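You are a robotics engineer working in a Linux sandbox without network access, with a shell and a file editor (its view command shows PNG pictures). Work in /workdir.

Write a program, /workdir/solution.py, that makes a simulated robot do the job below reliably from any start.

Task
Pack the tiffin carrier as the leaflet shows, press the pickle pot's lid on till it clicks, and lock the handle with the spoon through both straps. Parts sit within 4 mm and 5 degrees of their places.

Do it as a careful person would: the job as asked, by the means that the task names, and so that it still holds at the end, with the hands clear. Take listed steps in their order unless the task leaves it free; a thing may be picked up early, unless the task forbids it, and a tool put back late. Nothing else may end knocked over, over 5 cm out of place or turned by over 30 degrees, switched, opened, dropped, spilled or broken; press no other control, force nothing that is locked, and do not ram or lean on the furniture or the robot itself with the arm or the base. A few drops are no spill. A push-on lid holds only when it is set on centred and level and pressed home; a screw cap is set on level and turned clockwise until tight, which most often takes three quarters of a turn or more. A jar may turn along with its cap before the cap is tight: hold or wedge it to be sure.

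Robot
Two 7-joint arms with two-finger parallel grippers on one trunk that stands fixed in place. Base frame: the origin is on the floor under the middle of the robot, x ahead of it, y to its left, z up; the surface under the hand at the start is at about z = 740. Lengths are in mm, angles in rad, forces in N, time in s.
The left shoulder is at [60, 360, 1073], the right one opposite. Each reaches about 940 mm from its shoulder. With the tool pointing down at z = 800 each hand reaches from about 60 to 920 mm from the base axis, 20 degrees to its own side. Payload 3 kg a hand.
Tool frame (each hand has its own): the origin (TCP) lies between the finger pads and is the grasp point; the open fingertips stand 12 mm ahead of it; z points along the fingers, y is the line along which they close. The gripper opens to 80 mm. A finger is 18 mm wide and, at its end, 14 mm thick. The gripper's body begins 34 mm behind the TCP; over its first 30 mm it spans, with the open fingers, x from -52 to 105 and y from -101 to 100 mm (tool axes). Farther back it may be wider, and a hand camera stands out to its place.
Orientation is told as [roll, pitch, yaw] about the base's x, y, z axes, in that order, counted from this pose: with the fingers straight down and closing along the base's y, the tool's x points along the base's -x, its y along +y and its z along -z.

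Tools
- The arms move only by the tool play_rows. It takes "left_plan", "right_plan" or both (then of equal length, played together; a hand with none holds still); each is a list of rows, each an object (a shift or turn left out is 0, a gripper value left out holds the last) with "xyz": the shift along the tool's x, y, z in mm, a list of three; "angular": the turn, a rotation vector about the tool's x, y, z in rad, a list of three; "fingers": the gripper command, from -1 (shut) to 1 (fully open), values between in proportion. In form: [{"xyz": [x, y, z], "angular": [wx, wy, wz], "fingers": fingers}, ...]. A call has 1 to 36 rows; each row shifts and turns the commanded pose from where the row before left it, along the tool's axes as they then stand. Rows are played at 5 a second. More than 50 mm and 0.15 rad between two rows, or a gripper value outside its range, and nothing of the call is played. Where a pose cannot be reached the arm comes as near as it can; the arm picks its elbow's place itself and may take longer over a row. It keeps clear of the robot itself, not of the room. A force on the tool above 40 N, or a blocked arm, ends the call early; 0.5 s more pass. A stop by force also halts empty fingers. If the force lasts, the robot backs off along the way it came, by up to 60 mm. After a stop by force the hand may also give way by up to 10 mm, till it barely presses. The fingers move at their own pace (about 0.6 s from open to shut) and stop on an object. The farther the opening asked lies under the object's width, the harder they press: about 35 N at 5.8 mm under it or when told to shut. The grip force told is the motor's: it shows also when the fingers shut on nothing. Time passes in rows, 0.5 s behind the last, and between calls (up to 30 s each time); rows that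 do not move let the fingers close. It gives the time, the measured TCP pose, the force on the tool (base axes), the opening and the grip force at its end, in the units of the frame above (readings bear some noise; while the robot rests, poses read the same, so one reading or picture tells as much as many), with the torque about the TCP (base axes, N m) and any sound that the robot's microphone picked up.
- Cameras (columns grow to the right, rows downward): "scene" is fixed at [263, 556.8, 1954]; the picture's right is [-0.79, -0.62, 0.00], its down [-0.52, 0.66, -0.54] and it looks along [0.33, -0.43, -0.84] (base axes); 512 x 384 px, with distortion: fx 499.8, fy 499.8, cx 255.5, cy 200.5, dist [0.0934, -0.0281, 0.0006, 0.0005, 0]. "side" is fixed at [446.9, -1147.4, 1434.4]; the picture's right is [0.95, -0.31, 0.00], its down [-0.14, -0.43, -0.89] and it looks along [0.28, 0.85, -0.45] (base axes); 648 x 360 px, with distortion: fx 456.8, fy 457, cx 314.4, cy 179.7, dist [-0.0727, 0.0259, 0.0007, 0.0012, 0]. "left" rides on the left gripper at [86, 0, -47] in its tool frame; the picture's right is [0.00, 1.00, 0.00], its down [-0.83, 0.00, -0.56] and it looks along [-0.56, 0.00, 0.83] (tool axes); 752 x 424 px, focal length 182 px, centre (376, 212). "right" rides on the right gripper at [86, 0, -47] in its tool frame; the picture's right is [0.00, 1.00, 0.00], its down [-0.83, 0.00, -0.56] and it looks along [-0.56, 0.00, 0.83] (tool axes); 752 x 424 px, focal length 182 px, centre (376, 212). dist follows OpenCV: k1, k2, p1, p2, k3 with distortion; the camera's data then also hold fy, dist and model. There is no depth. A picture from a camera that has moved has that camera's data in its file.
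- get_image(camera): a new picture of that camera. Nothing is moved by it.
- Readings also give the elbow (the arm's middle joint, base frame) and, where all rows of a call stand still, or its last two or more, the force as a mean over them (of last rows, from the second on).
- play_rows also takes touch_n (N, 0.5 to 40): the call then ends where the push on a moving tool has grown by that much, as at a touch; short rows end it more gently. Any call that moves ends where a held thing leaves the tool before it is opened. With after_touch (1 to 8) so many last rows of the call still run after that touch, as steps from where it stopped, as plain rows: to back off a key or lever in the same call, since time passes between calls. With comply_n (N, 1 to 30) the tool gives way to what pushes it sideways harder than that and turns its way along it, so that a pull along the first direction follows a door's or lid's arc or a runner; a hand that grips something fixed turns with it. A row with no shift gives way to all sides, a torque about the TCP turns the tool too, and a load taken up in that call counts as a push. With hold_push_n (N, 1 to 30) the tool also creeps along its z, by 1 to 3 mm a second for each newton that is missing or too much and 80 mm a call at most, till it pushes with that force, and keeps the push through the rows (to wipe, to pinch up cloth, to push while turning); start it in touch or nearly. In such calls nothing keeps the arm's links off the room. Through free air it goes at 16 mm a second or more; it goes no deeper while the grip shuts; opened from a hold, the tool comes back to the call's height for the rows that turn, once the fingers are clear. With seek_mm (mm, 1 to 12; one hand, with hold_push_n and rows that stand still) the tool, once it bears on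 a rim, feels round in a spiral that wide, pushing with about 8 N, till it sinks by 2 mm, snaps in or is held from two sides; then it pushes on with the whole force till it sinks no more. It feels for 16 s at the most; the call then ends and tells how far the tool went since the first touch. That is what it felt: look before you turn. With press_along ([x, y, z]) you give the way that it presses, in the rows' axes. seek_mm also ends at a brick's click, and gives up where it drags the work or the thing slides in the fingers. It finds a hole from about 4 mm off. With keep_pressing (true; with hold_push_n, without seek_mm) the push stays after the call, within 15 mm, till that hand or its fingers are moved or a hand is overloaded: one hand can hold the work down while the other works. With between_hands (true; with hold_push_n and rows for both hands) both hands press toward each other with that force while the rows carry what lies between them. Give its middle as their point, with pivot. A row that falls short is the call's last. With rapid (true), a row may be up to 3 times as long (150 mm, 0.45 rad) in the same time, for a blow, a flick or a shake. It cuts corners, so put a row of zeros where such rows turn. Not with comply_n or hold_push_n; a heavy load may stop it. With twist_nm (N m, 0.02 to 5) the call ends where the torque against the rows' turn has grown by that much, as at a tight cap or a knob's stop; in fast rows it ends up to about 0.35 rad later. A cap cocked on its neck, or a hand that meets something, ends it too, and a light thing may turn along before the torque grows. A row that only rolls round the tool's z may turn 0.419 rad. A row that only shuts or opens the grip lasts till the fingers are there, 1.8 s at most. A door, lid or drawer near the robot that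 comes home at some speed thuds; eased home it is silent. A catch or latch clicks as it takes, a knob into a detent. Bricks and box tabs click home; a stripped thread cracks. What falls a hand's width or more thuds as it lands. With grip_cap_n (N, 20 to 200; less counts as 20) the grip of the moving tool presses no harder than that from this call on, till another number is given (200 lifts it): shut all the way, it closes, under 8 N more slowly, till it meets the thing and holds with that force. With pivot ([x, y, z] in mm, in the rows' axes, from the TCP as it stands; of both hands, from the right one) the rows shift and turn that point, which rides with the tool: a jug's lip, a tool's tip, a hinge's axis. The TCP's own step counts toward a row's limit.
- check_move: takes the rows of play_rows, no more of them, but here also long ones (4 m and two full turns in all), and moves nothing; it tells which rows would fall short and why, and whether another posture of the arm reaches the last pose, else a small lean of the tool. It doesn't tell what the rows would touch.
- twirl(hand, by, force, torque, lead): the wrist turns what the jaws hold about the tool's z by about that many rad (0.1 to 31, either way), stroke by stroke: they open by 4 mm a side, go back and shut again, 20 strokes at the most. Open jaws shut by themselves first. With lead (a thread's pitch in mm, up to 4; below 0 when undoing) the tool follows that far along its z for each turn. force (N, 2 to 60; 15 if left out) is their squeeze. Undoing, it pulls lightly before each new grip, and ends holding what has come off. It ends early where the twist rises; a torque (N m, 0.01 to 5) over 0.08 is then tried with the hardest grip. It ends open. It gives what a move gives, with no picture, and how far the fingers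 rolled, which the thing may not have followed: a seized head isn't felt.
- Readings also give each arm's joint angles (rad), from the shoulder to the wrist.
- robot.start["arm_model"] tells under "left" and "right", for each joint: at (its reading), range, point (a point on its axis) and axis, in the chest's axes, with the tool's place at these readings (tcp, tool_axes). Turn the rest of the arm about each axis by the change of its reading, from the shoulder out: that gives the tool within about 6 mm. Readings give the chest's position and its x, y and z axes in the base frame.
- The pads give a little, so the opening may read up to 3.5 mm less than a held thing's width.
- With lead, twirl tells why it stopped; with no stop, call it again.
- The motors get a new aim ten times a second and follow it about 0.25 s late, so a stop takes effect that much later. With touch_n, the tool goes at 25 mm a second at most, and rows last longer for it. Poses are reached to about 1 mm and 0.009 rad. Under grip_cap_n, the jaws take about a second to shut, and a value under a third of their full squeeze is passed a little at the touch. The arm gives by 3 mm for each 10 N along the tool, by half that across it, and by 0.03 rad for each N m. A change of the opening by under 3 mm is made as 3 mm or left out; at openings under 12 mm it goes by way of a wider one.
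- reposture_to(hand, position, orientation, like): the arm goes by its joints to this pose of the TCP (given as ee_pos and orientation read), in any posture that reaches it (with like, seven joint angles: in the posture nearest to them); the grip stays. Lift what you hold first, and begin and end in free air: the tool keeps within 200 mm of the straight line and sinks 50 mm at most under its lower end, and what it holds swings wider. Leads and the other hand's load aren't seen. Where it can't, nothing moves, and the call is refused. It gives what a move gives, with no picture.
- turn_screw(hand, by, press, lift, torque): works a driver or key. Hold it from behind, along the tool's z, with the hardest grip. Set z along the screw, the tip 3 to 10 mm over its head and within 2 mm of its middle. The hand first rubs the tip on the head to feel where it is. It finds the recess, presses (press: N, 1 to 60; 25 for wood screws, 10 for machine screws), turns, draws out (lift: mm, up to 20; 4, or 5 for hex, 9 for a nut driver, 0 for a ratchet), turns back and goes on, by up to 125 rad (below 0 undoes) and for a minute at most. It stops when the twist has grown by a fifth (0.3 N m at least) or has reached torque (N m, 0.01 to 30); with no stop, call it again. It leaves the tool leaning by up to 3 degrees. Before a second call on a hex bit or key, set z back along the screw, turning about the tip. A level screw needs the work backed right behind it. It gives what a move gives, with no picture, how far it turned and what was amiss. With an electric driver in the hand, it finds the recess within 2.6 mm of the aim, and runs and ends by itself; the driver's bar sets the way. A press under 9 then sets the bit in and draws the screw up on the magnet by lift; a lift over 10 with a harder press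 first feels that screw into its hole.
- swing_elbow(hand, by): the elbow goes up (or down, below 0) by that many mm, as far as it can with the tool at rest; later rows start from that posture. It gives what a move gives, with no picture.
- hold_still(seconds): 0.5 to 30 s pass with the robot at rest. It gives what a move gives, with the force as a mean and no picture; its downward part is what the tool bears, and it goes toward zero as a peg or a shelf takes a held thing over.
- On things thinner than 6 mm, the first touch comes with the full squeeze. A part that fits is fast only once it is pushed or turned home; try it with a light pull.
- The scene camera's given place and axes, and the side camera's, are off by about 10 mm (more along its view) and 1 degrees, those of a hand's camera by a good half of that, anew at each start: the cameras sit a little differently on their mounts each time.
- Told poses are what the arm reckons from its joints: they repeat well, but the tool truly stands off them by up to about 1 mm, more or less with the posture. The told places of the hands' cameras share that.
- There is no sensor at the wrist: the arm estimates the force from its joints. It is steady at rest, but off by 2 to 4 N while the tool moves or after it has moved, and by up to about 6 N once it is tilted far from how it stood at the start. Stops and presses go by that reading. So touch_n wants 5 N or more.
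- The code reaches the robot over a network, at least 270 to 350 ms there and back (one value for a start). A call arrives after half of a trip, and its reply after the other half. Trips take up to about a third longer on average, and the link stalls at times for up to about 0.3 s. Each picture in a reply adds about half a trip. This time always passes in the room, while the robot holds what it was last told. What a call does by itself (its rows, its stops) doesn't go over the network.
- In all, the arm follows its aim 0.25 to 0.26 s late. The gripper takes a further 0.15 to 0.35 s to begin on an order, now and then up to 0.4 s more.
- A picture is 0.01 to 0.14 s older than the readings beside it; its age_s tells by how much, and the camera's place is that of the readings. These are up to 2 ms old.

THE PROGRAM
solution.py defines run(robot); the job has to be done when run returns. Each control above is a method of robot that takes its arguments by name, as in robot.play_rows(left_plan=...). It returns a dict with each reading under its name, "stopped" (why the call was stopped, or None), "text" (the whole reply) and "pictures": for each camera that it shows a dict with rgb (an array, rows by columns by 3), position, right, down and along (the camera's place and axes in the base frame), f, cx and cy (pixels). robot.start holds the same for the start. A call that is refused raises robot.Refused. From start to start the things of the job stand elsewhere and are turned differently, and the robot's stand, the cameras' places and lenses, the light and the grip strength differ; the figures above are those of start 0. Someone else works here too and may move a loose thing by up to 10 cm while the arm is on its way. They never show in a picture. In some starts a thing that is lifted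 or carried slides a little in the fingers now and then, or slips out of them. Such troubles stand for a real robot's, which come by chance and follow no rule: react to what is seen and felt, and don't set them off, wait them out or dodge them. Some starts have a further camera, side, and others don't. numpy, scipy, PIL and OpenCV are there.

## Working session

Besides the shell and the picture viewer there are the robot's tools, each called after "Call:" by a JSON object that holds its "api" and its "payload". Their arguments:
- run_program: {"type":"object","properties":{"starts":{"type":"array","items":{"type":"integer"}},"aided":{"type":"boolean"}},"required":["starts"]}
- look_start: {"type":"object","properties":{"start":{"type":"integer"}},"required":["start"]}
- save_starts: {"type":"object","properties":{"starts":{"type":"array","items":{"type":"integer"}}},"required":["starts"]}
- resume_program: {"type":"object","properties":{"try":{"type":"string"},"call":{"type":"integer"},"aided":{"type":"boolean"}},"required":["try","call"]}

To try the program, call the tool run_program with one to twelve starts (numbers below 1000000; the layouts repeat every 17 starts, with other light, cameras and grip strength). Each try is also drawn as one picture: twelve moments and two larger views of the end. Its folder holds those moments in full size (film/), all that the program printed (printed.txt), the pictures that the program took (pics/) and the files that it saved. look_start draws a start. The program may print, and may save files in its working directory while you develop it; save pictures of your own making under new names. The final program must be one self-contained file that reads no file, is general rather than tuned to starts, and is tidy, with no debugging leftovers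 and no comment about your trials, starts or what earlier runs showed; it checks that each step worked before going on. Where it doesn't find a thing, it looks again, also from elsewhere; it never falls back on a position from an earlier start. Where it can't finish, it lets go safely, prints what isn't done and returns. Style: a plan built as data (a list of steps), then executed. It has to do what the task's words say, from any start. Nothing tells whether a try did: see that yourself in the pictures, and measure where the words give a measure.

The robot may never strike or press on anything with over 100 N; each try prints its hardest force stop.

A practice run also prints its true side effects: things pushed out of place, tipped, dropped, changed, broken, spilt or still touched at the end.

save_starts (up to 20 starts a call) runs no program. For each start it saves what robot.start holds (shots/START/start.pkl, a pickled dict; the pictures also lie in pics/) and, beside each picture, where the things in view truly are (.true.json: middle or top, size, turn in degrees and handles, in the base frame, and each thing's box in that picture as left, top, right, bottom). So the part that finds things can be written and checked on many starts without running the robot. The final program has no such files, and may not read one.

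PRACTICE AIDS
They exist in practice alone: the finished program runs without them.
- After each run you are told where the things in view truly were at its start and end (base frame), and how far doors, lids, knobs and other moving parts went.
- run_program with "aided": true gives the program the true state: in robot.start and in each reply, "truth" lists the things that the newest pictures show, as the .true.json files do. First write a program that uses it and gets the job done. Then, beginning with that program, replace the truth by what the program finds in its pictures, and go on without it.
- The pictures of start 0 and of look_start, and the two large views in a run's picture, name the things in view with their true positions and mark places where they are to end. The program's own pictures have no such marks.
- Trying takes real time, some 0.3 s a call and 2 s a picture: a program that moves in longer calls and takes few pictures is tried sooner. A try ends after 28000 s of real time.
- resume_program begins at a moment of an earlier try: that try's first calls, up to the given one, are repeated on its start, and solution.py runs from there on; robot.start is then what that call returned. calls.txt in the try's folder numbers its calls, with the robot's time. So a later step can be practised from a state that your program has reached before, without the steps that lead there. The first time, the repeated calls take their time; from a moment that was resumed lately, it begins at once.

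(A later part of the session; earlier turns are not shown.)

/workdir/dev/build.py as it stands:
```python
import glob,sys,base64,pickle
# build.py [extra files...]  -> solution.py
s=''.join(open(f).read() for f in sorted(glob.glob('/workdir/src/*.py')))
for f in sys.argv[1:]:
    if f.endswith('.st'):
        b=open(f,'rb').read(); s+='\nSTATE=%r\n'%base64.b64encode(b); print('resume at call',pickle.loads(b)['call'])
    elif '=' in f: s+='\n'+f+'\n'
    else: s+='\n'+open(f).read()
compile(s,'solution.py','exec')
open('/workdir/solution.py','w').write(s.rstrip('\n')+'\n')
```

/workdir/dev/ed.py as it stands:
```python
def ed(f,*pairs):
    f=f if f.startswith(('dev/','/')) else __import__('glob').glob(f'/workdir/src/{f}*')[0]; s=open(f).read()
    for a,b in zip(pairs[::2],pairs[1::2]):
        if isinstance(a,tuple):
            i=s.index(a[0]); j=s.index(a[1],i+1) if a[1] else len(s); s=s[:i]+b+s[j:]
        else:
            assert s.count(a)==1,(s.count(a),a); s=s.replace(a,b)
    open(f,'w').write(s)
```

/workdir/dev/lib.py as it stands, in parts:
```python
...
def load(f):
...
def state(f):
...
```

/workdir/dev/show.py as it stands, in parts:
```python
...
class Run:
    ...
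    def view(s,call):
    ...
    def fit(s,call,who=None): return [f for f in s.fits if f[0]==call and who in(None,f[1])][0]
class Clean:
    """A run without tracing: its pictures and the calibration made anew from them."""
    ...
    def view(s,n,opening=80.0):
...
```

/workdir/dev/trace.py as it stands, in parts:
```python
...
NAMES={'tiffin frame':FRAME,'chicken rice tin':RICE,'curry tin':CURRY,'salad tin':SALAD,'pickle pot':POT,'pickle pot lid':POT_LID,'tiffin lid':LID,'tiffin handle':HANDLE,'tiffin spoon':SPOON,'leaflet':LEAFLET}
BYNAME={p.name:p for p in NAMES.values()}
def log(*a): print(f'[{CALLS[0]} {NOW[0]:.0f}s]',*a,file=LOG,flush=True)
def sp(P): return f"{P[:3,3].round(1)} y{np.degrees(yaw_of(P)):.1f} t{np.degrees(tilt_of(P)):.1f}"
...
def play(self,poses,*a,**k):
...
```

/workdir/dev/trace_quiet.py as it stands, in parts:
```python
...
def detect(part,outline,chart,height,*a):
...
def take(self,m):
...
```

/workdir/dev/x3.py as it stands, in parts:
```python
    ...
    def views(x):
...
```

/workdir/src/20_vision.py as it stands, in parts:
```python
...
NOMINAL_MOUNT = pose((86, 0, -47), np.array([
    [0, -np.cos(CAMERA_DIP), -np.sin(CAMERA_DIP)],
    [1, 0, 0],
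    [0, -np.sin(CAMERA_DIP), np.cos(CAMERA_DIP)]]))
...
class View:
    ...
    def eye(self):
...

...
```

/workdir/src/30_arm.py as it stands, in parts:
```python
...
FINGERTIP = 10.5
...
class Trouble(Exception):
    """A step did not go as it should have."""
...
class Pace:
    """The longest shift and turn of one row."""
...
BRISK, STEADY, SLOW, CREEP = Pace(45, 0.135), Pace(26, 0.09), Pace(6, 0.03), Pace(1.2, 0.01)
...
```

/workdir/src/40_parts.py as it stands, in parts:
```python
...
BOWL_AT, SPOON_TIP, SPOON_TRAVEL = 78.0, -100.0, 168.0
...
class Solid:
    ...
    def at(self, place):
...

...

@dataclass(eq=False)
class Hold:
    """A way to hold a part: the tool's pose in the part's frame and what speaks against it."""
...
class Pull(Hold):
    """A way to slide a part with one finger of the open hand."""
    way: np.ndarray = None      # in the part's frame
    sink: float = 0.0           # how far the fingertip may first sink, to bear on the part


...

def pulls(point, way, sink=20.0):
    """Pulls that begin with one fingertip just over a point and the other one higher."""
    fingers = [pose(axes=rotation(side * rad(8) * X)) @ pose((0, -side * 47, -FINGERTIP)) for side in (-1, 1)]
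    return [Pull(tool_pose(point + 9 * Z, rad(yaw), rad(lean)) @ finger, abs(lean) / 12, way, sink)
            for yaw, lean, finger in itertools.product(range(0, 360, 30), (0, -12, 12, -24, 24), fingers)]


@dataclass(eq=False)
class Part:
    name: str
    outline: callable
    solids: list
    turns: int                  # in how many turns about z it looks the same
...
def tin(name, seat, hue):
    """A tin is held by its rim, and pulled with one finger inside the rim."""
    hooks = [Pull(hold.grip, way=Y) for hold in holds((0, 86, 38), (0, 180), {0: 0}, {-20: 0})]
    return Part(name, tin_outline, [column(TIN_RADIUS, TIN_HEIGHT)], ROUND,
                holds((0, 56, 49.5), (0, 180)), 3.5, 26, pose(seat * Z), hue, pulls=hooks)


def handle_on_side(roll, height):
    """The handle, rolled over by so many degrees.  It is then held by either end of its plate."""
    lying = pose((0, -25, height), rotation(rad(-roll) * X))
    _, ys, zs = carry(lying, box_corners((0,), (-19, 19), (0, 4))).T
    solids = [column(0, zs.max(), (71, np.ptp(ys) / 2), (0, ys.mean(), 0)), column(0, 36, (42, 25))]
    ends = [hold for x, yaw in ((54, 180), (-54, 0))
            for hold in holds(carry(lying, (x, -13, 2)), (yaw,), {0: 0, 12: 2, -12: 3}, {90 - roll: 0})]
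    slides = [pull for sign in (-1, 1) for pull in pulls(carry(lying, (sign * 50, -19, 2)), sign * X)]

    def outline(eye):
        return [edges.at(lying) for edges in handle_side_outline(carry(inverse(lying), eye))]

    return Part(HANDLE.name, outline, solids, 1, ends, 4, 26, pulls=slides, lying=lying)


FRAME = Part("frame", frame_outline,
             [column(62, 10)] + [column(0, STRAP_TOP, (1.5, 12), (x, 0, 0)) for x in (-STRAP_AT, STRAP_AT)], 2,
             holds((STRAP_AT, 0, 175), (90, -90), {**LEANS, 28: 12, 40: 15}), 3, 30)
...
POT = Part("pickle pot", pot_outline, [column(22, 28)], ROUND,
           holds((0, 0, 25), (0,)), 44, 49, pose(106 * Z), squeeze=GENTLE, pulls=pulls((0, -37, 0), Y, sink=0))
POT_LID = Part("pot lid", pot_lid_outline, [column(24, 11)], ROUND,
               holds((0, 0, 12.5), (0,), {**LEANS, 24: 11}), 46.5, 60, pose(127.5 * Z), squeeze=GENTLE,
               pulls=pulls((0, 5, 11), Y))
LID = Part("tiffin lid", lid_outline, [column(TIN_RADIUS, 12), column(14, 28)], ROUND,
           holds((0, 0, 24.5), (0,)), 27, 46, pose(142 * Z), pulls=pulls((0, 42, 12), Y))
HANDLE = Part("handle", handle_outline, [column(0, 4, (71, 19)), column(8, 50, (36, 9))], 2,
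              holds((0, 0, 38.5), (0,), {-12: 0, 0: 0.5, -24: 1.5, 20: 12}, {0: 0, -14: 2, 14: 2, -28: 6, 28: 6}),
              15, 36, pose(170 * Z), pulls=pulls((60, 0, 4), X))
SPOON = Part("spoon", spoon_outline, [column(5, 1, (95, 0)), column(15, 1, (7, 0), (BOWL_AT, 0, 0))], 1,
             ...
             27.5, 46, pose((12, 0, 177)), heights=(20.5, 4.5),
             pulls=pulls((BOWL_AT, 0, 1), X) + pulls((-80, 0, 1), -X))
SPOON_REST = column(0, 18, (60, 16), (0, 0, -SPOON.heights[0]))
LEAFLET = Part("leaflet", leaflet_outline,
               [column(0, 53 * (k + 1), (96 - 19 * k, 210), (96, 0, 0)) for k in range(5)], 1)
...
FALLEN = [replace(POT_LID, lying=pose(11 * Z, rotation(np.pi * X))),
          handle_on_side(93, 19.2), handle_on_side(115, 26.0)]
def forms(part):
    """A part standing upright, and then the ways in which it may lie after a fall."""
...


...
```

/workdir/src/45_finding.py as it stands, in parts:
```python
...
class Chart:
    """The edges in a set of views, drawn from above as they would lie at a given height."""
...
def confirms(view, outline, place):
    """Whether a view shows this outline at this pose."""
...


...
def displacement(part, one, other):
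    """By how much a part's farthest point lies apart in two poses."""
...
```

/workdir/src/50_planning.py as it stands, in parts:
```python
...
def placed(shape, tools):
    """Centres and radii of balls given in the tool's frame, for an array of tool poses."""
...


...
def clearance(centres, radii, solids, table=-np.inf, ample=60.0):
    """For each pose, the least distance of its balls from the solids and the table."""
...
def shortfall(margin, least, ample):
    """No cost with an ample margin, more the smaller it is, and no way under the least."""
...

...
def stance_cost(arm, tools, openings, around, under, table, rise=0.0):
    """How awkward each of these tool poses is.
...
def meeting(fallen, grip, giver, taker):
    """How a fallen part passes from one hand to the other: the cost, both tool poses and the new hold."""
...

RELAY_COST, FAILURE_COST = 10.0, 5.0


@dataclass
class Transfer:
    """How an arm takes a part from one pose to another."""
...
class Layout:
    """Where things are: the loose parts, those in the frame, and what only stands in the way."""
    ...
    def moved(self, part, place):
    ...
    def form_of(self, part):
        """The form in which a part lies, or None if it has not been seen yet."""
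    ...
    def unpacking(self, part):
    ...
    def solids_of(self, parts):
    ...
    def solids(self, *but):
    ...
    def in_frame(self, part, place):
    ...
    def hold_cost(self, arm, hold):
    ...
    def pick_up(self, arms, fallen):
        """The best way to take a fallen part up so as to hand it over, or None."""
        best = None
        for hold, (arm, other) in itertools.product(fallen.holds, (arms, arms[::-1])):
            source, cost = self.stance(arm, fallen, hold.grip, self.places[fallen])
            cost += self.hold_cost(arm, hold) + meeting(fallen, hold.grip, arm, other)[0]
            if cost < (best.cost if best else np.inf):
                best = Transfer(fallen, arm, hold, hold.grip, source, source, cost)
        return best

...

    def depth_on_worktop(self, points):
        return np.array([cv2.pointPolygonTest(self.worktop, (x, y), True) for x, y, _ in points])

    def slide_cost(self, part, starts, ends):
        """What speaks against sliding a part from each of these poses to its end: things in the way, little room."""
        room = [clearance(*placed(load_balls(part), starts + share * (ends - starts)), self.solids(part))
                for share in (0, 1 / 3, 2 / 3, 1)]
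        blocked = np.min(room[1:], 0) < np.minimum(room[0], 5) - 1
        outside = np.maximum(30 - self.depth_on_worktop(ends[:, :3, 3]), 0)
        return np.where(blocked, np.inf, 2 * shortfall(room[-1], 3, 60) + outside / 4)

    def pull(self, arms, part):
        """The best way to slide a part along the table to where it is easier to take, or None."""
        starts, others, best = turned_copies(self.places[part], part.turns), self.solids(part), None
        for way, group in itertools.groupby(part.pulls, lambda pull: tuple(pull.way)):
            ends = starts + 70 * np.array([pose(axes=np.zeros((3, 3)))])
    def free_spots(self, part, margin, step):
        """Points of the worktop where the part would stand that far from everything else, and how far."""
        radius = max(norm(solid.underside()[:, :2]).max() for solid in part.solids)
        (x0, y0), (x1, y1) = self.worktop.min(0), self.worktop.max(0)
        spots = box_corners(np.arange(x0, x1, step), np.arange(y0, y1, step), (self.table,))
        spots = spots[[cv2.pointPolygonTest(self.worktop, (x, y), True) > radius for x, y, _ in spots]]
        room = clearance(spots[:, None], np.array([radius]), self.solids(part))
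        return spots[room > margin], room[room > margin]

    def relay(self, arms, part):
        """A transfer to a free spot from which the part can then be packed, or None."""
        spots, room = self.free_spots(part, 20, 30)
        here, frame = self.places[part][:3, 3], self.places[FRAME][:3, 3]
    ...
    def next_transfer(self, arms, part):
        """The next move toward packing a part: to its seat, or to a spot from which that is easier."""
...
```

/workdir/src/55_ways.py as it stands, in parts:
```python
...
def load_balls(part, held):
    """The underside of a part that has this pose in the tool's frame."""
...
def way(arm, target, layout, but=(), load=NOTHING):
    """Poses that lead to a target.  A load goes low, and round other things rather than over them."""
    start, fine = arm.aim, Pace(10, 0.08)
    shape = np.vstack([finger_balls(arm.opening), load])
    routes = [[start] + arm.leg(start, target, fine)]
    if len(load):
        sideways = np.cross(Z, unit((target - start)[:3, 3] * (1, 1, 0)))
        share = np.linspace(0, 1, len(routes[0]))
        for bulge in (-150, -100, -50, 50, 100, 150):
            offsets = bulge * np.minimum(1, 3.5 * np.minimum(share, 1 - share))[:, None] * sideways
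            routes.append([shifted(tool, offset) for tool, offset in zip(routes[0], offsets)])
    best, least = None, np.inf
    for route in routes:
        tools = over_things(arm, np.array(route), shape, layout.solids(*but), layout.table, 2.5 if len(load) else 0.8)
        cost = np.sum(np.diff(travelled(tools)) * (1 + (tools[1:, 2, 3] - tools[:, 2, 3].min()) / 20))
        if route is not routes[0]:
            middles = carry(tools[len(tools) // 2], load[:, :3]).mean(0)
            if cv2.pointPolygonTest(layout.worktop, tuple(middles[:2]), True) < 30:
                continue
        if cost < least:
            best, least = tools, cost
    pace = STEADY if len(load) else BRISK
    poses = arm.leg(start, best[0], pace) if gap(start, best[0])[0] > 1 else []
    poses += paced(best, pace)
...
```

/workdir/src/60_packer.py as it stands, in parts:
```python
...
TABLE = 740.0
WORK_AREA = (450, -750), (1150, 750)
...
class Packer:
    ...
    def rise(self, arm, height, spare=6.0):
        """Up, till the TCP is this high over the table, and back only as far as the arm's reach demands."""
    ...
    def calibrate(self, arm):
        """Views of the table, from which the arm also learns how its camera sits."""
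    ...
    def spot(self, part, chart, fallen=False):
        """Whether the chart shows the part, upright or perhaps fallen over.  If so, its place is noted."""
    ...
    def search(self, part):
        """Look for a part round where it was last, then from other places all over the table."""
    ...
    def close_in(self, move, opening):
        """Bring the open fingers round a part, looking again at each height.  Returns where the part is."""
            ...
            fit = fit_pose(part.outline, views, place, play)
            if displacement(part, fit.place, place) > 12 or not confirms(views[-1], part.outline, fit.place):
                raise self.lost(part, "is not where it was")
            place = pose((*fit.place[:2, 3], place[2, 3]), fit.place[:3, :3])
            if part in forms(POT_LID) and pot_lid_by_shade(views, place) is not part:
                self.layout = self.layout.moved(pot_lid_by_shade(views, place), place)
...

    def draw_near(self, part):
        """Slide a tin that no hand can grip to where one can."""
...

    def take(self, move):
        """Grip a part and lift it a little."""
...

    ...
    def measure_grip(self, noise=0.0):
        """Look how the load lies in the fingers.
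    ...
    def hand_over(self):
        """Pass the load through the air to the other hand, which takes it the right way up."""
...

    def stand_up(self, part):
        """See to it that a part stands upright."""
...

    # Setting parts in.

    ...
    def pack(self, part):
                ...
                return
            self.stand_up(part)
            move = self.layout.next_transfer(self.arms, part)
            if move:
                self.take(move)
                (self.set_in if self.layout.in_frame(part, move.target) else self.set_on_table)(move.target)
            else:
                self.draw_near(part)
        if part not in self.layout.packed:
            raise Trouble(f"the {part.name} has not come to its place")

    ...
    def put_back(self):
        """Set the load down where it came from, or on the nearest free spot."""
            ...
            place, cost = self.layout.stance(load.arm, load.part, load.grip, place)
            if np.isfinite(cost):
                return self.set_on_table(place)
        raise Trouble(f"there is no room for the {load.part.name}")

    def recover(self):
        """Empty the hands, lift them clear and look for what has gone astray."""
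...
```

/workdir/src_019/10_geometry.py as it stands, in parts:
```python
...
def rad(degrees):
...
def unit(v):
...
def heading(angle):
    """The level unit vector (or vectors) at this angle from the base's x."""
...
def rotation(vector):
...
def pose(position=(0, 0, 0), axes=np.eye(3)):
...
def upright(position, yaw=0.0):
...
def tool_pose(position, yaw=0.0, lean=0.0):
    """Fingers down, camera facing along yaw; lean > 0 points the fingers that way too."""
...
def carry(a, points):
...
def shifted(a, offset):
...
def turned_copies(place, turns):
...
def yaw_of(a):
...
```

```bash
cd /workdir && python3 - <<'EOF'
exec(open('dev/ed.py').read())
ed('50',
('    def depth_on_worktop(','    def free_spots('),
'''    def depth_on_worktop(self, points):
        return np.array([cv2.pointPolygonTest(self.worktop, (x, y), True) for x, y, _ in points])

    def slide_cost(self, part, starts, way):
        """What speaks against sliding a part a way from each of these poses: things in its path, little room after."""
        shape, others = load_balls(part, np.eye(4)), self.solids(part)
        room = [clearance(*placed(shape, starts @ pose(step * way)), others) for step in np.linspace(0, SLIDE, 4)]
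        blocked = np.min(room[1:], 0) < np.minimum(room[0], 5) - 1
        outside = np.maximum(30 - self.depth_on_worktop((starts @ pose(SLIDE * way))[:, :3, 3]), 0)
        return np.where(blocked, np.inf, 2 * shortfall(room[-1], 3, 60) + outside / 4)

    def pull(self, arms, part):
        """The best way to slide a part along the table to where it is easier to take, or None."""
        if self.in_frame(part, self.places[part]):
            return None
        starts, others, best = turned_copies(self.places[part], part.turns), self.solids(part), None
        slides = {way: self.slide_cost(part, starts, np.array(way)) for way in {tuple(p.way) for p in part.pulls}}
        for pull, arm in itertools.product(part.pulls, arms):
            ends, own = starts @ pose(SLIDE * pull.way), self.solids_of([part] if pull.sink else [])
            cost = self.hold_cost(arm, pull) + slides[tuple(pull.way)]
            for places, around in ((starts, others + own), (ends, others)):
                if cost.min() < (best.cost if best else np.inf):
                    cost = cost + stance_cost(arm, places @ pull.grip, [80], around, [], self.table)
            if cost.min() < (best.cost if best else np.inf):
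                best = Transfer(part, arm, pull, pull.grip, starts[cost.argmin()], ends[cost.argmin()], cost.min())
        return best

''',
'''        spots = spots[[cv2.pointPolygonTest(self.worktop, (x, y), True) > radius for x, y, _ in spots]]
''','''        spots = spots[self.depth_on_worktop(spots) > radius]
''',
'''RELAY_COST, FAILURE_COST = 10.0, 5.0
''','''RELAY_COST, FAILURE_COST = 10.0, 5.0
SLIDE = 70.0
''')
ed('55','''            middles = carry(tools[len(tools) // 2], load[:, :3]).mean(0)
            if cv2.pointPolygonTest(layout.worktop, tuple(middles[:2]), True) < 30:
''','''            middle = carry(tools[len(tools) // 2], load[:, :3]).mean(0)
            if layout.depth_on_worktop([middle])[0] < 30:
''')
ed('60',
('    def draw_near(self, part):','    def take(self, move):'),
'''    def slide(self, part):
        """Slide a part that no hand can grip to where one can."""
        move = self.layout.pull(self.arms, part)
        if not move:
            raise Trouble(f"no arm can bring the {part.name} to its place")
        arm, place = move.arm, self.close_in(move, 80)
        way = place[:3, :3] @ move.hold.way * (1, 1, 0)
        arm.move(shifted(arm.aim, -move.hold.sink * Z), pace=CREEP, touch_n=6.5)
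        arm.move(shifted(arm.aim, (SLIDE + 5) * way), pace=Pace(3, 0.01), touch_n=15)
        arm.move(shifted(arm.aim, 8 * Z - 5 * way), pace=SLOW)
        self.layout = self.layout.moved(part, shifted(place, SLIDE * way))
        self.rise(arm, 120)
        self.search(forms(part)[0])

''',
'''            if displacement(part, fit.place, place) > 12 or not confirms(views[-1], part.outline, fit.place):
                raise''','''            if displacement(part, fit.place, place) > 12 or not confirms(views[-1], part.outline, fit.place):
                if self.setbacks > 1:
                    self.layout.failed.append((arm, move.hold))
                raise''',
('    def stand_up(self, part):','    # Setting parts in.'),
'''    def plan_for(self, part):
        """The next transfer of a part.  First it is stood up if it has fallen, and slid if it is out of reach."""
        for _ in range(5):
            form = self.layout.form_of(part)
            move = (self.layout.next_transfer if form is part else self.layout.pick_up)(self.arms, form)
            if not move:
                self.slide(form)
            elif form is part:
                return move
            else:
                self.take(move)
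                self.hand_over()
                self.measure_grip()
                self.put_back()
        raise Trouble(f"no arm can get at the {part.name}")

''',
('''            self.stand_up(part)
''','''        if part not in self.layout.packed:
            raise Trouble(f"the {part.name} has not come'''),
'''            move = self.plan_for(part)
            self.take(move)
            (self.set_in if self.layout.in_frame(part, move.target) else self.set_on_table)(move.target)
''',
'''        move = self.layout.next_transfer(self.arms, part)
        if not move:
            raise Trouble("no arm can bring the spoon to the straps")
''','''        move = self.plan_for(part)
''')
EOF
cat > dev/t3.py <<'EOF'
exec(open('dev/show.py').read())
import time
# detection of both side forms
r=Clean('051_start300011')
vs=[r.view(n) for n in (350,352,354)]
last=np.array([790,-150.]); ch=Chart(vs,last-230,last+230)
for form in forms(HANDLE):
    f=detect(form,form.outline,ch,740.)
    print(f and (f.share,f.count,f.place[:3,3],np.degrees(yaw_of(f.place))))
arms,L=state('runs/049_start200012/state_6.st')
print([p.name for p in L.packed],L.places[FRAME][:3,3],np.degrees(yaw_of(L.places[FRAME])))
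F=L.places[FRAME]
def show(m):
    if not m: return None
    T=m.source@m.grip
    return f'{m.arm.name} c{m.cost:.1f} lean{np.degrees(np.arccos(-T[2,2])):.0f} to {(m.target-F)[:2,3].round()}'
for form,d,yaws in [(POT_LID,87,[0]),(FALLEN[0],87,[0]),(POT,86,[0]),(LID,121,[0]),(HANDLE,82,[90]),(FALLEN[1],90,[90,-90]),(FALLEN[2],96,[90,-90])]:
  for a in range(0,360,45):
    for y in yaws:
      M=L.moved(form,upright(F[:3,3]+d*heading(rad(a)),rad(a+y)))
      if form is POT: M=M.unpacking(POT)
      t=time.time()
      g=M.pick_up(arms,form) if form.lying is not None else M.next_transfer(arms,form)
      m=None if g else M.pull(arms,form)
      g2=None
      if m:
        N=M.moved(form,m.target); g2=N.pick_up(arms,form) if form.lying is not None else N.next_transfer(arms,form)
      print(form.name,form.lying is not None,a,y,'grip',g and round(g.cost,1),'pull',show(m),'then',g2 and round(g2.cost,1),f'{time.time()-t:.1f}s')
EOF
python3 dev/t3.py
```

```text
None
None
(0.9204702627939142, 528, array([ 804.364, -170.364,  740.079]), np.float64(10.186197442830812))
['rice tin', 'curry tin', 'salad tin', 'pickle pot'] [707.252  25.305 740.   ] 69.89267446191421
pot lid False 0 0 grip None pull None then None 1.1s
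pot lid False 45 0 grip None pull left c11.4 lean14 to [ 32. 125.] then 4.0 1.4s
pot lid False 90 0 grip None pull left c5.9 lean14 to [-35. 148.] then 2.6 1.6s
pot lid False 135 0 grip None pull left c5.8 lean14 to [-68. 131.] then 2.6 1.6s
pot lid False 180 0 grip None pull left c14.4 lean25 to [-87.  70.] then 10.1 1.5s
pot lid False 225 0 grip None pull right c18.4 lean14 to [ -12. -111.] then 10.2 1.8s
pot lid False 270 0 grip None pull right c6.9 lean14 to [  54. -132.] then 9.5 1.7s
pot lid False 315 0 grip None pull right c13.3 lean14 to [  55. -131.] then 9.9 1.4s
pot lid True 0 0 grip None pull None then None 6.4s
pot lid True 45 0 grip None pull left c11.4 lean14 to [ 32. 125.] then 15.6 12.5s
pot lid True 90 0 grip None pull left c5.9 lean14 to [-35. 148.] then 14.1 12.7s
pot lid True 135 0 grip None pull left c5.8 lean14 to [-68. 131.] then 14.1 12.9s
pot lid True 180 0 grip None pull left c14.4 lean25 to [-87.  70.] then 19.8 12.9s
pot lid True 225 0 grip None pull right c18.4 lean14 to [ -12. -111.] then 19.6 13.2s
pot lid True 270 0 grip None pull right c6.9 lean14 to [  54. -132.] then 16.7 13.4s
pot lid True 315 0 grip None pull right c13.3 lean14 to [  55. -131.] then 16.2 12.6s
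pickle pot False 0 0 grip None pull None then None 0.9s
pickle pot False 45 0 grip None pull None then None 1.0s
pickle pot False 90 0 grip None pull left c9.1 lean25 to [-66. 110.] then 3.0 1.3s
pickle pot False 135 0 grip None pull left c20.7 lean25 to [ -3. 101.] then 28.4 1.8s
pickle pot False 180 0 grip None pull None then None 1.3s
pickle pot False 225 0 grip None pull None then None 1.6s
pickle pot False 270 0 grip None pull None then None 1.4s
pickle pot False 315 0 grip None pull None then None 1.3s
tiffin lid False 0 0 grip None pull None then None 0.7s
tiffin lid False 45 0 grip 14.3 pull None then None 0.4s
tiffin lid False 90 0 grip 3.2 pull None then None 0.0s
tiffin lid False 135 0 grip 2.9 pull None then None 0.0s
tiffin lid False 180 0 grip None pull None then None 0.5s
tiffin lid False 225 0 grip None pull right c17.7 lean8 to [ -28. -126.] then 0.7 1.5s
tiffin lid False 270 0 grip 2.9 pull None then None 0.0s
tiffin lid False 315 0 grip 16.4 pull None then None 0.5s
handle False 0 90 grip None pull None then None 1.0s
handle False 45 90 grip None pull None then None 1.1s
handle False 90 90 grip None pull None then None 1.3s
handle False 135 90 grip None pull None then None 1.3s
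handle False 180 90 grip None pull None then None 1.4s
handle False 225 90 grip None pull None then None 1.4s
handle False 270 90 grip None pull None then None 1.3s
handle False 315 90 grip None pull None then None 1.2s
handle True 0 90 grip None pull None then None 1.0s
handle True 0 -90 grip None pull None then None 0.8s
handle True 45 90 grip None pull left c17.5 lean8 to [ 14. 113.] then 10.8 2.0s
handle True 45 -90 grip None pull None then None 0.9s
handle True 90 90 grip None pull left c17.2 lean8 to [-70.  90.] then 11.3 2.3s
handle True 90 -90 grip None pull None then None 0.8s
handle True 135 90 grip None pull left c17.3 lean8 to [-14. 113.] then 17.8 2.1s
handle True 135 -90 grip None pull None then None 0.9s
handle True 180 90 grip None pull None then None 0.9s
handle True 180 -90 grip None pull None then None 0.9s
handle True 225 90 grip None pull right c17.3 lean8 to [ -14. -113.] then 21.3 2.2s
handle True 225 -90 grip None pull None then None 0.9s
handle True 270 90 grip None pull right c22.2 lean25 to [ 70. -90.] then None 1.9s
handle True 270 -90 grip None pull None then None 0.9s
handle True 315 90 grip None pull None then None 0.9s
handle True 315 -90 grip None pull None then None 0.8s
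handle True 0 90 grip None pull None then None 1.1s
handle True 0 -90 grip None pull None then None 0.8s
handle True 45 90 grip None pull left c15.4 lean8 to [ 18. 117.] then 11.4 2.1s
handle True 45 -90 grip None pull None then None 0.9s
handle True 90 90 grip None pull left c15.1 lean8 to [-70.  96.] then 16.7 2.4s
handle True 90 -90 grip None pull None then None 0.9s
handle True 135 90 grip None pull left c15.1 lean8 to [-18. 117.] then 25.8 2.1s
handle True 135 -90 grip None pull None then None 0.9s
handle True 180 90 grip None pull None then None 0.9s
handle True 180 -90 grip None pull None then None 0.9s
handle True 225 90 grip None pull None then None 0.9s
handle True 225 -90 grip None pull None then None 0.9s
handle True 270 90 grip None pull right c20.1 lean25 to [ 70. -96.] then None 1.9s
handle True 270 -90 grip None pull None then None 0.9s
handle True 315 90 grip None pull None then None 0.9s
handle True 315 -90 grip None pull None then None 0.9s
```

```bash
cd /workdir && python3 - <<'EOF'
exec(open('dev/ed.py').read())
ed('40',
'''    way: np.ndarray = None      # in the part's frame
''','''    ways: tuple = (90,)         # the directions in which it can slide the part, in degrees from the part's x
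''',
('def pulls(point, way, sink=20.0):','@dataclass(eq=False)\nclass Part'),
'''def pulls(point, way, sink=20.0):
    """Pulls that begin with one fingertip just over a point and the other one higher.

    A finger that bears on the part can veer from the way; one that pushes its flank cannot.
    """
    fingers = [pose(axes=rotation(side * rad(8) * X)) @ pose((0, -side * 47, -FINGERTIP)) for side in (-1, 1)]
    ways = [way + veer for veer in ((0, -45, 45, -80, 80) if sink else (0,))]
    return [Pull(tool_pose(point + 9 * Z, rad(yaw), rad(lean)) @ finger, abs(lean) / 12, ways, sink)
            for lean, yaw, finger in itertools.product((0, -12, 12, -24, 24), range(0, 360, 30), fingers)]


''',
'Pull(hold.grip, way=Y)','Pull(hold.grip)',
'''for sign in (-1, 1) for pull in pulls(carry(lying, (sign * 50, -19, 2)), sign * X)]''','''for x, way in ((56, 0), (-56, 180)) for pull in pulls(carry(lying, (x, -19, 2)), way)]''',
'pulls((0, -37, 0), Y, sink=0)','pulls((0, -37, 0), 90, sink=0)',
'pulls((0, 5, 11), Y)','pulls((0, 5, 11), 90)',
'pulls((0, 42, 12), Y)','pulls((0, 42, 12), 90)',
'pulls((60, 0, 4), X)','pulls((64, 0, 4), 0)',
'pulls((BOWL_AT, 0, 1), X) + pulls((-80, 0, 1), -X)','pulls((BOWL_AT, 0, 1), 0) + pulls((-80, 0, 1), 180)')
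ed('50',
('    def slide_cost(','    def free_spots('),
'''    def slide_cost(self, part, stops):
        """What speaks against sliding a part through these poses: things in its path, and little room at the end."""
        shape, others = load_balls(part, np.eye(4)), self.solids(part)
        room = [clearance(*placed(shape, places), others) for places in stops]
        blocked = np.min(room[1:], 0) < np.minimum(room[0], 5) - 1
        outside = np.maximum(30 - self.depth_on_worktop(stops[-1][:, :3, 3]), 0)
        return np.where(blocked, np.inf, 3 * shortfall(room[-1], 3, 60) + outside / 4)

    def pull(self, arms, part):
        """The best way to slide a part along the table to where it is easier to take, or None."""
        if self.in_frame(part, self.places[part]):
            return None
        starts, others = turned_copies(self.places[part], part.turns), self.solids(part)
        stops = {way: [starts @ pose(step * heading(rad(way))) for step in np.linspace(0, SLIDE, 4)]
                 for way in {way for pull in part.pulls for way in pull.ways}}
        slides = {way: self.slide_cost(part, stops[way]) for way in stops}
        best, limit = None, np.inf
        for pull, arm in itertools.product(part.pulls, arms):
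            def strain(places, *more):
                return stance_cost(arm, places @ pull.grip, [80], others + self.solids_of(more), [], self.table)

            at_start = self.hold_cost(arm, pull) + (strain(starts, part) if pull.sink else strain(starts))
            for way in pull.ways:
                cost = at_start + slides[way]
                for places in stops[way][1:]:
                    if cost.min() < limit:
                        cost = cost + strain(places) / 3
                if cost.min() < limit:
                    limit, k = cost.min(), cost.argmin()
                    best = Transfer(part, arm, pull, pull.grip, starts[k], stops[way][-1][k], limit)
        return best

''',
'''            cost += self.hold_cost(arm, hold) + meeting(fallen, hold.grip, arm, other)[0]
''','''            if np.isfinite(cost):
                cost += self.hold_cost(arm, hold) + meeting(fallen, hold.grip, arm, other)[0]
''')
ed('60','''        way = place[:3, :3] @ move.hold.way * (1, 1, 0)
''','''        way = unit((move.target - move.source)[:3, 3] * (1, 1, 0))
''')
EOF
sed -i 's/^vs=\[r.view.*//; s/^r=Clean.*//; s/^last=.*//; /^for form in forms(HANDLE)/,+2d' dev/t3.py; sed -i 's/(FALLEN\[0\],87,\[0\]),//' dev/t3.py; python3 dev/t3.py | awk '{$NF=""; print}' | sed 's/grip None //' | paste - - | cut -c1-200
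```

```text
['rice tin', 'curry tin', 'salad tin', 'pickle pot'] [707.252 25.305 740. ] 	pot lid False 0 0 pull None then None 
pot lid False 45 0 pull left c11.9 lean14 to [ 49. 130.] then 4.4 	pot lid False 90 0 pull left c5.9 lean14 to [-12. 156.] then 2.6 
pot lid False 135 0 pull left c5.8 lean14 to [-68. 131.] then 2.6 	pot lid False 180 0 pull left c17.8 lean25 to [-87. 70.] then 10.1 
pot lid False 225 0 pull right c17.6 lean25 to [ -12. -111.] then 10.2 	pot lid False 270 0 pull right c6.8 lean14 to [ 57. -127.] then 11.6 
pot lid False 315 0 pull right c15.1 lean25 to [ 91. -125.] then 18.8 	pickle pot False 0 0 pull None then None 
pickle pot False 45 0 pull None then None 	pickle pot False 90 0 pull left c11.2 lean25 to [-66. 110.] then 3.0 
pickle pot False 135 0 pull left c21.5 lean25 to [ -3. 101.] then 28.4 	pickle pot False 180 0 pull None then None 
pickle pot False 225 0 pull None then None 	pickle pot False 270 0 pull None then None 
pickle pot False 315 0 pull None then None 	tiffin lid False 0 0 pull None then None 
tiffin lid False 45 0 grip 14.3 pull None then None 	tiffin lid False 90 0 grip 3.2 pull None then None 
tiffin lid False 135 0 grip 2.9 pull None then None 	tiffin lid False 180 0 pull None then None 
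tiffin lid False 225 0 pull right c24.4 lean8 to [ -28. -126.] then 0.7 	tiffin lid False 270 0 grip 2.9 pull None then None 
tiffin lid False 315 0 grip 16.4 pull None then None 	handle False 0 90 pull None then None 
handle False 45 90 pull left c6.0 lean14 to [ 98. 115.] then 35.6 	handle False 90 90 pull left c4.2 lean8 to [-12. 151.] then 10.0 
handle False 135 90 pull left c14.8 lean14 to [-58. 128.] then 9.6 	handle False 180 90 pull None then None 
handle False 225 90 pull None then None 	handle False 270 90 pull None then None 
handle False 315 90 pull right c7.1 lean14 to [ 98. -115.] then 21.9 	handle True 0 90 pull left c30.7 lean14 to [90. 70.] then 22.0 
handle True 0 -90 pull None then None 	handle True 45 90 pull left c4.5 lean8 to [104. 121.] then 12.1 
handle True 45 -90 pull left c6.8 lean14 to [104. 121.] then 19.8 	handle True 90 90 pull left c4.3 lean8 to [-12. 159.] then 10.8 
handle True 90 -90 pull left c5.8 lean14 to [-12. 159.] then 16.2 	handle True 135 90 pull left c11.8 lean8 to [-64. 134.] then 17.8 
handle True 135 -90 pull left c10.7 lean14 to [-64. 134.] then 11.4 	handle True 180 90 pull None then None 
handle True 180 -90 pull None then None 	handle True 225 90 pull right c23.8 lean8 to [ -14. -113.] then 21.3 
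handle True 225 -90 pull None then None 	handle True 270 90 pull right c27.6 lean14 to [ 70. -90.] then None 
handle True 270 -90 pull None then None 	handle True 315 90 pull right c5.6 lean8 to [ 104. -121.] then 13.1 
handle True 315 -90 pull right c7.1 lean14 to [ 104. -121.] then 23.4 	handle True 0 90 pull left c25.5 lean14 to [96. 70.] then 14.2 
handle True 0 -90 pull None then None 	handle True 45 90 pull left c5.0 lean8 to [108. 125.] then 13.7 
handle True 45 -90 pull left c6.4 lean14 to [108. 125.] then 17.5 	handle True 90 90 pull left c4.8 lean8 to [-12. 165.] then 13.7 
handle True 90 -90 pull left c6.3 lean14 to [-12. 165.] then 13.5 	handle True 135 90 pull left c12.4 lean8 to [-68. 138.] then 17.9 
handle True 135 -90 pull left c13.4 lean14 to [-68. 138.] then 12.0 	handle True 180 90 pull None then None 
handle True 180 -90 pull None then None 	handle True 225 90 pull None then None 
handle True 225 -90 pull None then None 	handle True 270 90 pull right c24.2 lean14 to [ 70. -96.] then None 
handle True 270 -90 pull right c24.9 lean8 to [ 49. -145.] then 16.0 	handle True 315 90 pull right c8.8 lean8 to [ 108. -125.] then 13.8 
handle True 315 -90 pull right c7.7 lean14 to [ 108. -125.] then 17.5 	
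```

```bash
cd /workdir && cat > dev/pre_clean.py <<'EOF'
PRE='''
for a in pk.arms:
    a.mount=a.told_mount=NOMINAL_MOUNT; a.aim=a.tool; a.sounds='snap' if 'pot lid' in PACKED else ''
pk.layout=Layout(TABLE)
for a in pk.arms:
    a.play([a.aim],80); pk.rise(a,300,25)
vs=[v for a in pk.arms for v in pk.calibrate(a)]
pk.spot(LEAFLET,Chart(vs,*WORK_AREA))
for n,p in NAMES.items():
    if n in TRUE and p is not LEAFLET:
        t=TRUE[n]; pk.layout=pk.layout.moved(p,upright((*t['centre'][:2],740+p.heights[0]),rad(t['yaw'])))
t=TRUE['spoon rest']; pk.layout.fixtures=[SPOON_REST.at(upright((*t['centre'][:2],760.5),rad(t['yaw'])))]
pk.layout.worktop=np.array(WORKTOP,np.float32)
pk.layout.packed=tuple(BYNAME[n] for n in PACKED)
pk.astray=[BYNAME[ASTRAY]]; pk.setbacks=1
pk.recover()
'''
WORKTOP=[(560,-480),(860,-480),(860,480),(560,480)]
EOF
sed -i 's/^    log(.TAKE.,m.part.name/    log("TAKE",m.part.name/' dev/trace.py
cat >> dev/trace.py <<'EOF'
_pull=Layout.pull
def pull(self,arms,part):
    m=_pull(self,arms,part); log('PULL',part.name,m and f'{m.arm.name} cost {m.cost:.1f} tool {sp(m.source@m.grip)} from {sp(m.source)} to {sp(m.target)}'); return m
Layout.pull=pull
EOF
sed -n 195,220p runs/051_start300008/calls.txt | tr '\n' ';'; echo; sed -n 305,335p runs/051_start300011/calls.txt | tr '\n' ';'
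python3 dev/build.py dev/trace.py runs/049_start200012/state_6.st dev/pre_clean.py AT=208 "PACKED=['rice tin','curry tin','salad tin','pickle pot']" "ASTRAY='pot lid'" UPTO=8
```

```text
195 335.2 s play_rows;196 337.4 s play_rows;197 337.8 s get_image;198 340.3 s play_rows;199 340.7 s get_image;200 344.7 s play_rows;201 345.0 s get_image;202 351.4 s play_rows;203 352.5 s play_rows;204 358.3 s play_rows;205 359.3 s play_rows;206 365.9 s play_rows;207 366.9 s play_rows;208 372.9 s play_rows;209 374.0 s play_rows;210 380.1 s play_rows;211 381.2 s play_rows;212 387.1 s play_rows;213 388.2 s play_rows;214 394.1 s play_rows;215 395.1 s play_rows;216 401.5 s play_rows;217 402.5 s play_rows;218 408.5 s play_rows;219 409.6 s play_rows;220 412.9 s play_rows;
305 504.5 s play_rows;306 505.6 s play_rows;307 506.6 s play_rows;308 509.3 s play_rows;309 511.1 s play_rows;310 512.8 s play_rows;311 513.3 s get_image;312 515.9 s play_rows;313 516.2 s get_image;314 520.0 s play_rows;315 520.4 s get_image;316 527.8 s play_rows;317 529.7 s play_rows;318 532.1 s play_rows;319 532.5 s get_image;320 535.3 s play_rows;321 535.6 s get_image;322 539.5 s play_rows;323 539.8 s get_image;324 541.0 s play_rows;325 544.1 s play_rows;326 544.4 s get_image;327 547.3 s play_rows;328 547.7 s get_image;329 551.5 s play_rows;330 552.0 s get_image;331 555.3 s play_rows;332 556.5 s play_rows;333 559.7 s play_rows;334 560.1 s get_image;335 562.9 s play_rows;resume at call 263
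```

Call:
{"api": "resume_program", "payload": {"try": "051_start300008", "call": 208, "aided": true}}

```text
start 300008: the program ran to its end; ended at 664 s after 158 calls; force stops 0; side effects: none; picture: runs/052_start300008/film.png
truly, at the start (base frame, mm): tiffin frame middle [749.0, 50.0, 837.0], turned 66.0 degrees; chicken rice tin middle [634.0, 248.0, 766.0], turned 124.0 degrees; curry tin middle [797.0, -173.0, 766.0], turned 77.0 degrees; salad tin middle [829.0, 277.0, 766.0], turned -107.0 degrees; pickle pot middle [602.0, 460.0, 754.0], turned 25.0 degrees; tiffin lid middle [629.0, -179.0, 754.0], turned -63.0 degrees; tiffin handle middle [728.0, -387.0, 765.0], turned 34.0 degrees; tiffin spoon middle [586.0, 28.0, 759.0], turned -119.0 degrees; pickle pot lid middle [801.0, 435.0, 746.0], turned 59.0 degrees; spoon rest middle [586.0, 28.0, 749.0], turned -119.0 degrees
truly, at the end (base frame, mm): tiffin frame middle [749.0, 50.0, 837.0], turned 66.0 degrees; chicken rice tin middle [751.0, 49.0, 770.0], turned 34.0 degrees; curry tin middle [750.0, 49.0, 816.0], turned 115.0 degrees; salad tin middle [750.0, 50.0, 862.0], turned 180.0 degrees; pickle pot middle [750.0, 50.0, 860.0], turned -63.0 degrees; tiffin lid middle [629.0, -179.0, 754.0], turned -63.0 degrees; tiffin handle middle [728.0, -387.0, 765.0], turned 34.0 degrees; tiffin spoon middle [586.0, 28.0, 759.0], turned -119.0 degrees; pickle pot lid middle [750.0, 50.0, 872.0], turned -35.0 degrees; spoon rest middle [586.0, 28.0, 749.0], turned -119.0 degrees; leaflet middle [1063.0, 21.0, 873.0], turned -75.0 degrees
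done
```

```bash
cd /workdir && cut -c1-200 runs/052_start300008/log.txt | grep -v "   held\|confirms"
```

```text
[209 374s]    MOVED tiffin frame [705.0, 25.0, 837.0] [749.0, 50.0, 837.0] yaw -111.0 66.0 tilt 0
[209 374s]    MOVED chicken rice tin [706.0, 25.0, 770.0] [750.0, 49.0, 770.0] yaw -127.0 34.0 tilt 0
[209 374s]    MOVED curry tin [706.0, 24.0, 816.0] [749.0, 50.0, 816.0] yaw -137.0 115.0 tilt 0
[209 374s]    MOVED salad tin [706.0, 24.0, 862.0] [749.0, 50.0, 862.0] yaw -81.0 180.0 tilt 0
[209 374s]    MOVED pickle pot [706.0, 25.0, 860.0] [749.0, 51.0, 860.0] yaw -64.0 -63.0 tilt 0
[209 374s]    MOVED tiffin lid [653.0, -184.0, 754.0] [629.0, -179.0, 754.0] yaw 3.0 -63.0 tilt 0
[209 374s]    MOVED tiffin handle [639.0, -366.0, 765.0] [728.0, -387.0, 765.0] yaw 53.0 34.0 tilt 0
[209 374s]    MOVED tiffin spoon [584.0, -2.0, 759.0] [586.0, 28.0, 759.0] yaw -79.0 -119.0 tilt 0
[209 374s]    MOVED pickle pot lid [708.0, 347.0, 746.0] [797.0, 128.0, 746.0] yaw 91.0 -14.0 tilt 180
[209 374s]    MOVED spoon rest [584.0, -2.0, 749.0] [586.0, 28.0, 749.0] yaw -79.0 -119.0 tilt 0
[209 374s]    MOVED leaflet [1010.0, -137.0, 873.0] [1063.0, 21.0, 873.0] yaw -101.0 -75.0 tilt 0
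[224 398s] TOLD [-0. -0.  0.]
[224 398s] MOUNT [-5.1  2.6 -0.2] [-0.5  1.1 -0.4]
[237 424s] TOLD [ 0.  0. -0.]
[237 424s] MOUNT [ 2.4 -6.   4.6] [ 0.3  0.2 -0.1]
[237 424s]  detect leaflet [970.8  -5.  742.4] y14.9 t0.0 0.78/267 TRUE [1063, 21, 873] z740 y-75 t0
[247 453s]  detect pot lid None TRUE [797, 128, 746] z740 y-14 t180
[247 453s]  detect pot lid [797.6 127.  740.9] y0.0 t0.0 0.63/132 TRUE [797, 128, 746] z740 y-14 t180
[247 453s]    as_it_lies pot_lid d [-0.3  0.2  1.6] [0.8 1.7 0.2] 0.63/129 [797.3 127.2 741.6] y0.2 t1.9 TRUE [797, 128, 746] z740 y-14 t180
[247 453s]    as_it_lies pot_lid d [ 0.  -0.   0.9] [0. 0. 0.] 0.63/131 [797.7 126.9 740.9] y0.0 t0.0 TRUE [797, 128, 746] z740 y-14 t180
[247 453s] ===== 6 lay the pot's lid on the pot
[247 453s] PULL pot lid left cost 8.1 tool [835.9 140.7 775.5] y100.0 t154.8 from [797.6 127.  740. ] y100.0 t0.0 to [773.7 192.7 740. ] y100.0 t0.0
[250 461s]    take pot_lid d [0.2 0.6 0.4] [0. 0. 0.] 0.99/67 [797.  127.  740.4] y100.0 t0.0 TRUE [797, 128, 746] z740 y-14 t180
[252 463s]    take pot_lid d [-0.1  0.1  0.1] [0. 0. 0.] 0.96/131 [796.9 126.9 740.1] y100.0 t0.0 TRUE [797, 128, 746] z740 y-14 t180
[254 466s]    take pot_lid d [ 0.  -0.   0.1] [0. 0. 0.] 0.92/175 [797.  126.9 740.1] y100.0 t0.0 TRUE [797, 128, 746] z740 y-14 t180
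[255 471s]    STOP stopped in row 14 (left hand): the force on the tool changed by as muc [835.7, 142.0, 764.2] [422.2, -452.0, 1079.7]
[256 477s]    MOVED pickle pot lid [797.0, 128.0, 746.0] [768.0, 189.0, 746.0] yaw -14.0 -20.0 tilt 180
[265 492s]  detect pot lid None TRUE [768, 189, 746] z740 y-20 t180
[265 492s]  detect pot lid [767.8 187.6 741.6] y0.0 t0.0 0.94/195 TRUE [768, 189, 746] z740 y-20 t180
[265 492s]    as_it_lies pot_lid d [-0.2  0.1  2. ] [ 0.5  1.4 -0. ] 0.94/192 [767.6 187.7 742. ] y0.0 t1.5 TRUE [768, 189, 746] z740 y-20 t180
[265 492s]    as_it_lies pot_lid d [-0.  -0.   1.6] [0. 0. 0.] 0.93/194 [767.8 187.6 741.6] y0.0 t0.0 TRUE [768, 189, 746] z740 y-20 t180
[265 492s] TAKE pot lid left lean -0.0 cost 14.2 to [767.8 187.6 740. ] y-60.0 t0.0
[268 501s]    take pot_lid d [-0.1  0.3  0.4] [0. 0. 0.] 0.93/64 [768.  187.9 740.4] y-60.0 t0.0 TRUE [768, 189, 746] z740 y-20 t180
[270 504s]    take pot_lid d [-0.1 -0.1  0.2] [0. 0. 0.] 0.97/133 [767.8 187.9 740.2] y-60.0 t0.0 TRUE [768, 189, 746] z740 y-20 t180
[272 507s]    take pot_lid d [0.1 0.  0.2] [0. 0. 0.] 0.98/199 [767.9 187.9 740.2] y-60.0 t0.0 TRUE [768, 189, 746] z740 y-20 t180
[299 573s]    STOP stopped in row 9 (right hand): the force on the tool changed by as muc [419.1, 450.2, 1081.6] [681.4, -89.6, 755.4]
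[303 577s]    locate pot_lid d [1.1 0.2 0.8] [ 0.1  0.  -0. ] 0.99/67 [679.1 -90.6 740.8] y-160.0 t0.1 TRUE [679, -90, 746] z740 y69 t0
[307 580s]    locate pot_lid d [1.1 0.1 0.8] [-0.   0.2 -0. ] 0.92/187 [679.  -90.5 740.8] y-160.0 t0.2 TRUE [679, -90, 746] z740 y69 t0
[307 580s] TAKE pot lid left lean -0.0 cost 3.7 to [749.   50.  867.5] y-74.0 t0.0
[311 593s]    take pot_lid d [-0.7 -0.5 -1. ] [0. 0. 0.] 0.96/65 [678.7 -91.2 739. ] y30.0 t0.0 TRUE [679, -90, 746] z740 y69 t0
[313 595s]    take pot_lid d [ 0.  -0.  -0.7] [0. 0. 0.] 0.98/133 [678.7 -91.3 739.3] y30.0 t0.0 TRUE [679, -90, 746] z740 y69 t0
[315 598s]    take pot_lid d [-0.  -0.  -0.5] [0. 0. 0.] 0.99/198 [678.7 -91.3 739.5] y30.0 t0.0 TRUE [679, -90, 746] z740 y69 t0
[321 609s]    gauge pot d [-0.3  0.1 -0.1] [0. 0. 0.] 0.93/94 [748.8  49.8 845.9] y66.0 t0.0 TRUE [749, 51, 860] z846 y-63 t0
[323 612s]    gauge pot d [ 0.1  0.2 -0. ] [0. 0. 0.] 0.95/196 [748.7  49.9 846. ] y66.0 t0.0 TRUE [749, 51, 860] z846 y-63 t0
[325 613s]    gauge pot d [ 0.  -0.  -0.1] [0. 0. 0.] 0.96/299 [748.7  50.  845.9] y66.0 t0.0 TRUE [749, 51, 860] z846 y-63 t0
[334 626s]    STOP stopped in row 13 (left hand): the force on the tool changed by as muc [749.0, 51.3, 880.6] [421.8, -451.5, 1079.1]
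[338 630s]    locate pot_lid d [ 1.1  0.  -1.3] [ 0.5 -0.8  0. ] 0.98/53 [749.   48.9 866.2] y-74.0 t0.9 TRUE [749, 50, 873] z867 y-35 t0
[342 634s]    locate pot_lid d [ 0.9 -0.1 -1.3] [ 0.4 -0.4  0. ] 0.93/153 [748.9  49.  866.2] y-74.0 t0.6 TRUE [749, 50, 873] z867 y-35 t0
[343 636s] ===== 7 press the pot's lid on till it clicks
[347 640s]    press pot_lid d [ 0.8 -0.2 -1.4] [0. 0. 0.] 0.90/61 [749.   49.2 866.1] y-74.0 t0.0 TRUE [749, 50, 873] z867 y-35 t0
[351 644s]    press pot_lid d [ 0.9 -0.1 -1.3] [0. 0. 0.] 0.94/121 [749.1  49.1 866.2] y-74.0 t0.0 TRUE [749, 50, 873] z867 y-35 t0
[351 644s]    press outline d [-0.7 -0.7 -0.1] [ 0.   0.  -0.4] 0.87/515 [749.3  49.1 739.9] y65.6 t0.0 TRUE [749, 50, 873] z867 y-35 t0
[353 649s]    STOP stopped in row 10 (left hand): the force on the tool changed by as muc [749.4, 50.0, 891.2] [421.8, -451.5, 1079.1]
[361 660s]    HEARD snap
[363 661s]    SHORT left want [750.3  48.5 914.4] y106.0 t179.7 is [748.3  50.9 897.2] y106.1 t179.5 spare 49.16972444082808 (np.float64(-0.8674049340229211), np.float64(2.780595065977079)) [0.293, 0.
[366 664s] DONE
```

```bash
cd /workdir && python3 dev/build.py dev/trace.py runs/049_start200012/state_9.st dev/pre_clean.py AT=311 "PACKED=['rice tin','curry tin','salad tin','pickle pot','pot lid','tiffin lid']" "ASTRAY='handle'" UPTO=10
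```

```text
resume at call 377
```

Call:
{"api": "resume_program", "payload": {"try": "051_start300011", "call": 311, "aided": true}}

```text
start 300011: the program ran to its end; ended at 744 s after 114 calls; force stops 0; side effects: none; picture: runs/053_start300011/film.png
truly, at the start (base frame, mm): tiffin frame middle [787.0, 135.0, 837.0], turned 98.0 degrees; chicken rice tin middle [631.0, 234.0, 766.0], turned -170.0 degrees; curry tin middle [830.0, -79.0, 766.0], turned -32.0 degrees; salad tin middle [916.0, 312.0, 766.0], turned -8.0 degrees; pickle pot middle [825.0, 441.0, 754.0], turned -177.0 degrees; tiffin lid middle [654.0, -221.0, 754.0], turned 119.0 degrees; tiffin handle middle [760.0, -416.0, 765.0], turned 136.0 degrees; tiffin spoon middle [585.0, 27.0, 759.0], turned -110.0 degrees; pickle pot lid middle [580.0, 385.0, 746.0], turned 40.0 degrees; spoon rest middle [585.0, 27.0, 749.0], turned -110.0 degrees
truly, at the end (base frame, mm): tiffin frame middle [702.0, 100.0, 837.0], turned 69.0 degrees; chicken rice tin middle [702.0, 99.0, 770.0], turned 99.0 degrees; curry tin middle [700.0, 100.0, 816.0], turned -63.0 degrees; salad tin middle [700.0, 99.0, 862.0], turned 22.0 degrees; pickle pot middle [701.0, 100.0, 860.0], turned 101.0 degrees; tiffin lid middle [700.0, 101.0, 896.0], turned -42.0 degrees; tiffin handle middle [701.0, 101.0, 935.0], turned -111.0 degrees; tiffin spoon middle [585.0, 27.0, 759.0], turned -110.0 degrees; pickle pot lid middle [701.0, 100.0, 872.0], turned -28.0 degrees; spoon rest middle [585.0, 27.0, 749.0], turned -110.0 degrees; leaflet middle [1035.0, -92.0, 873.0], turned -87.0 degrees
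done
```

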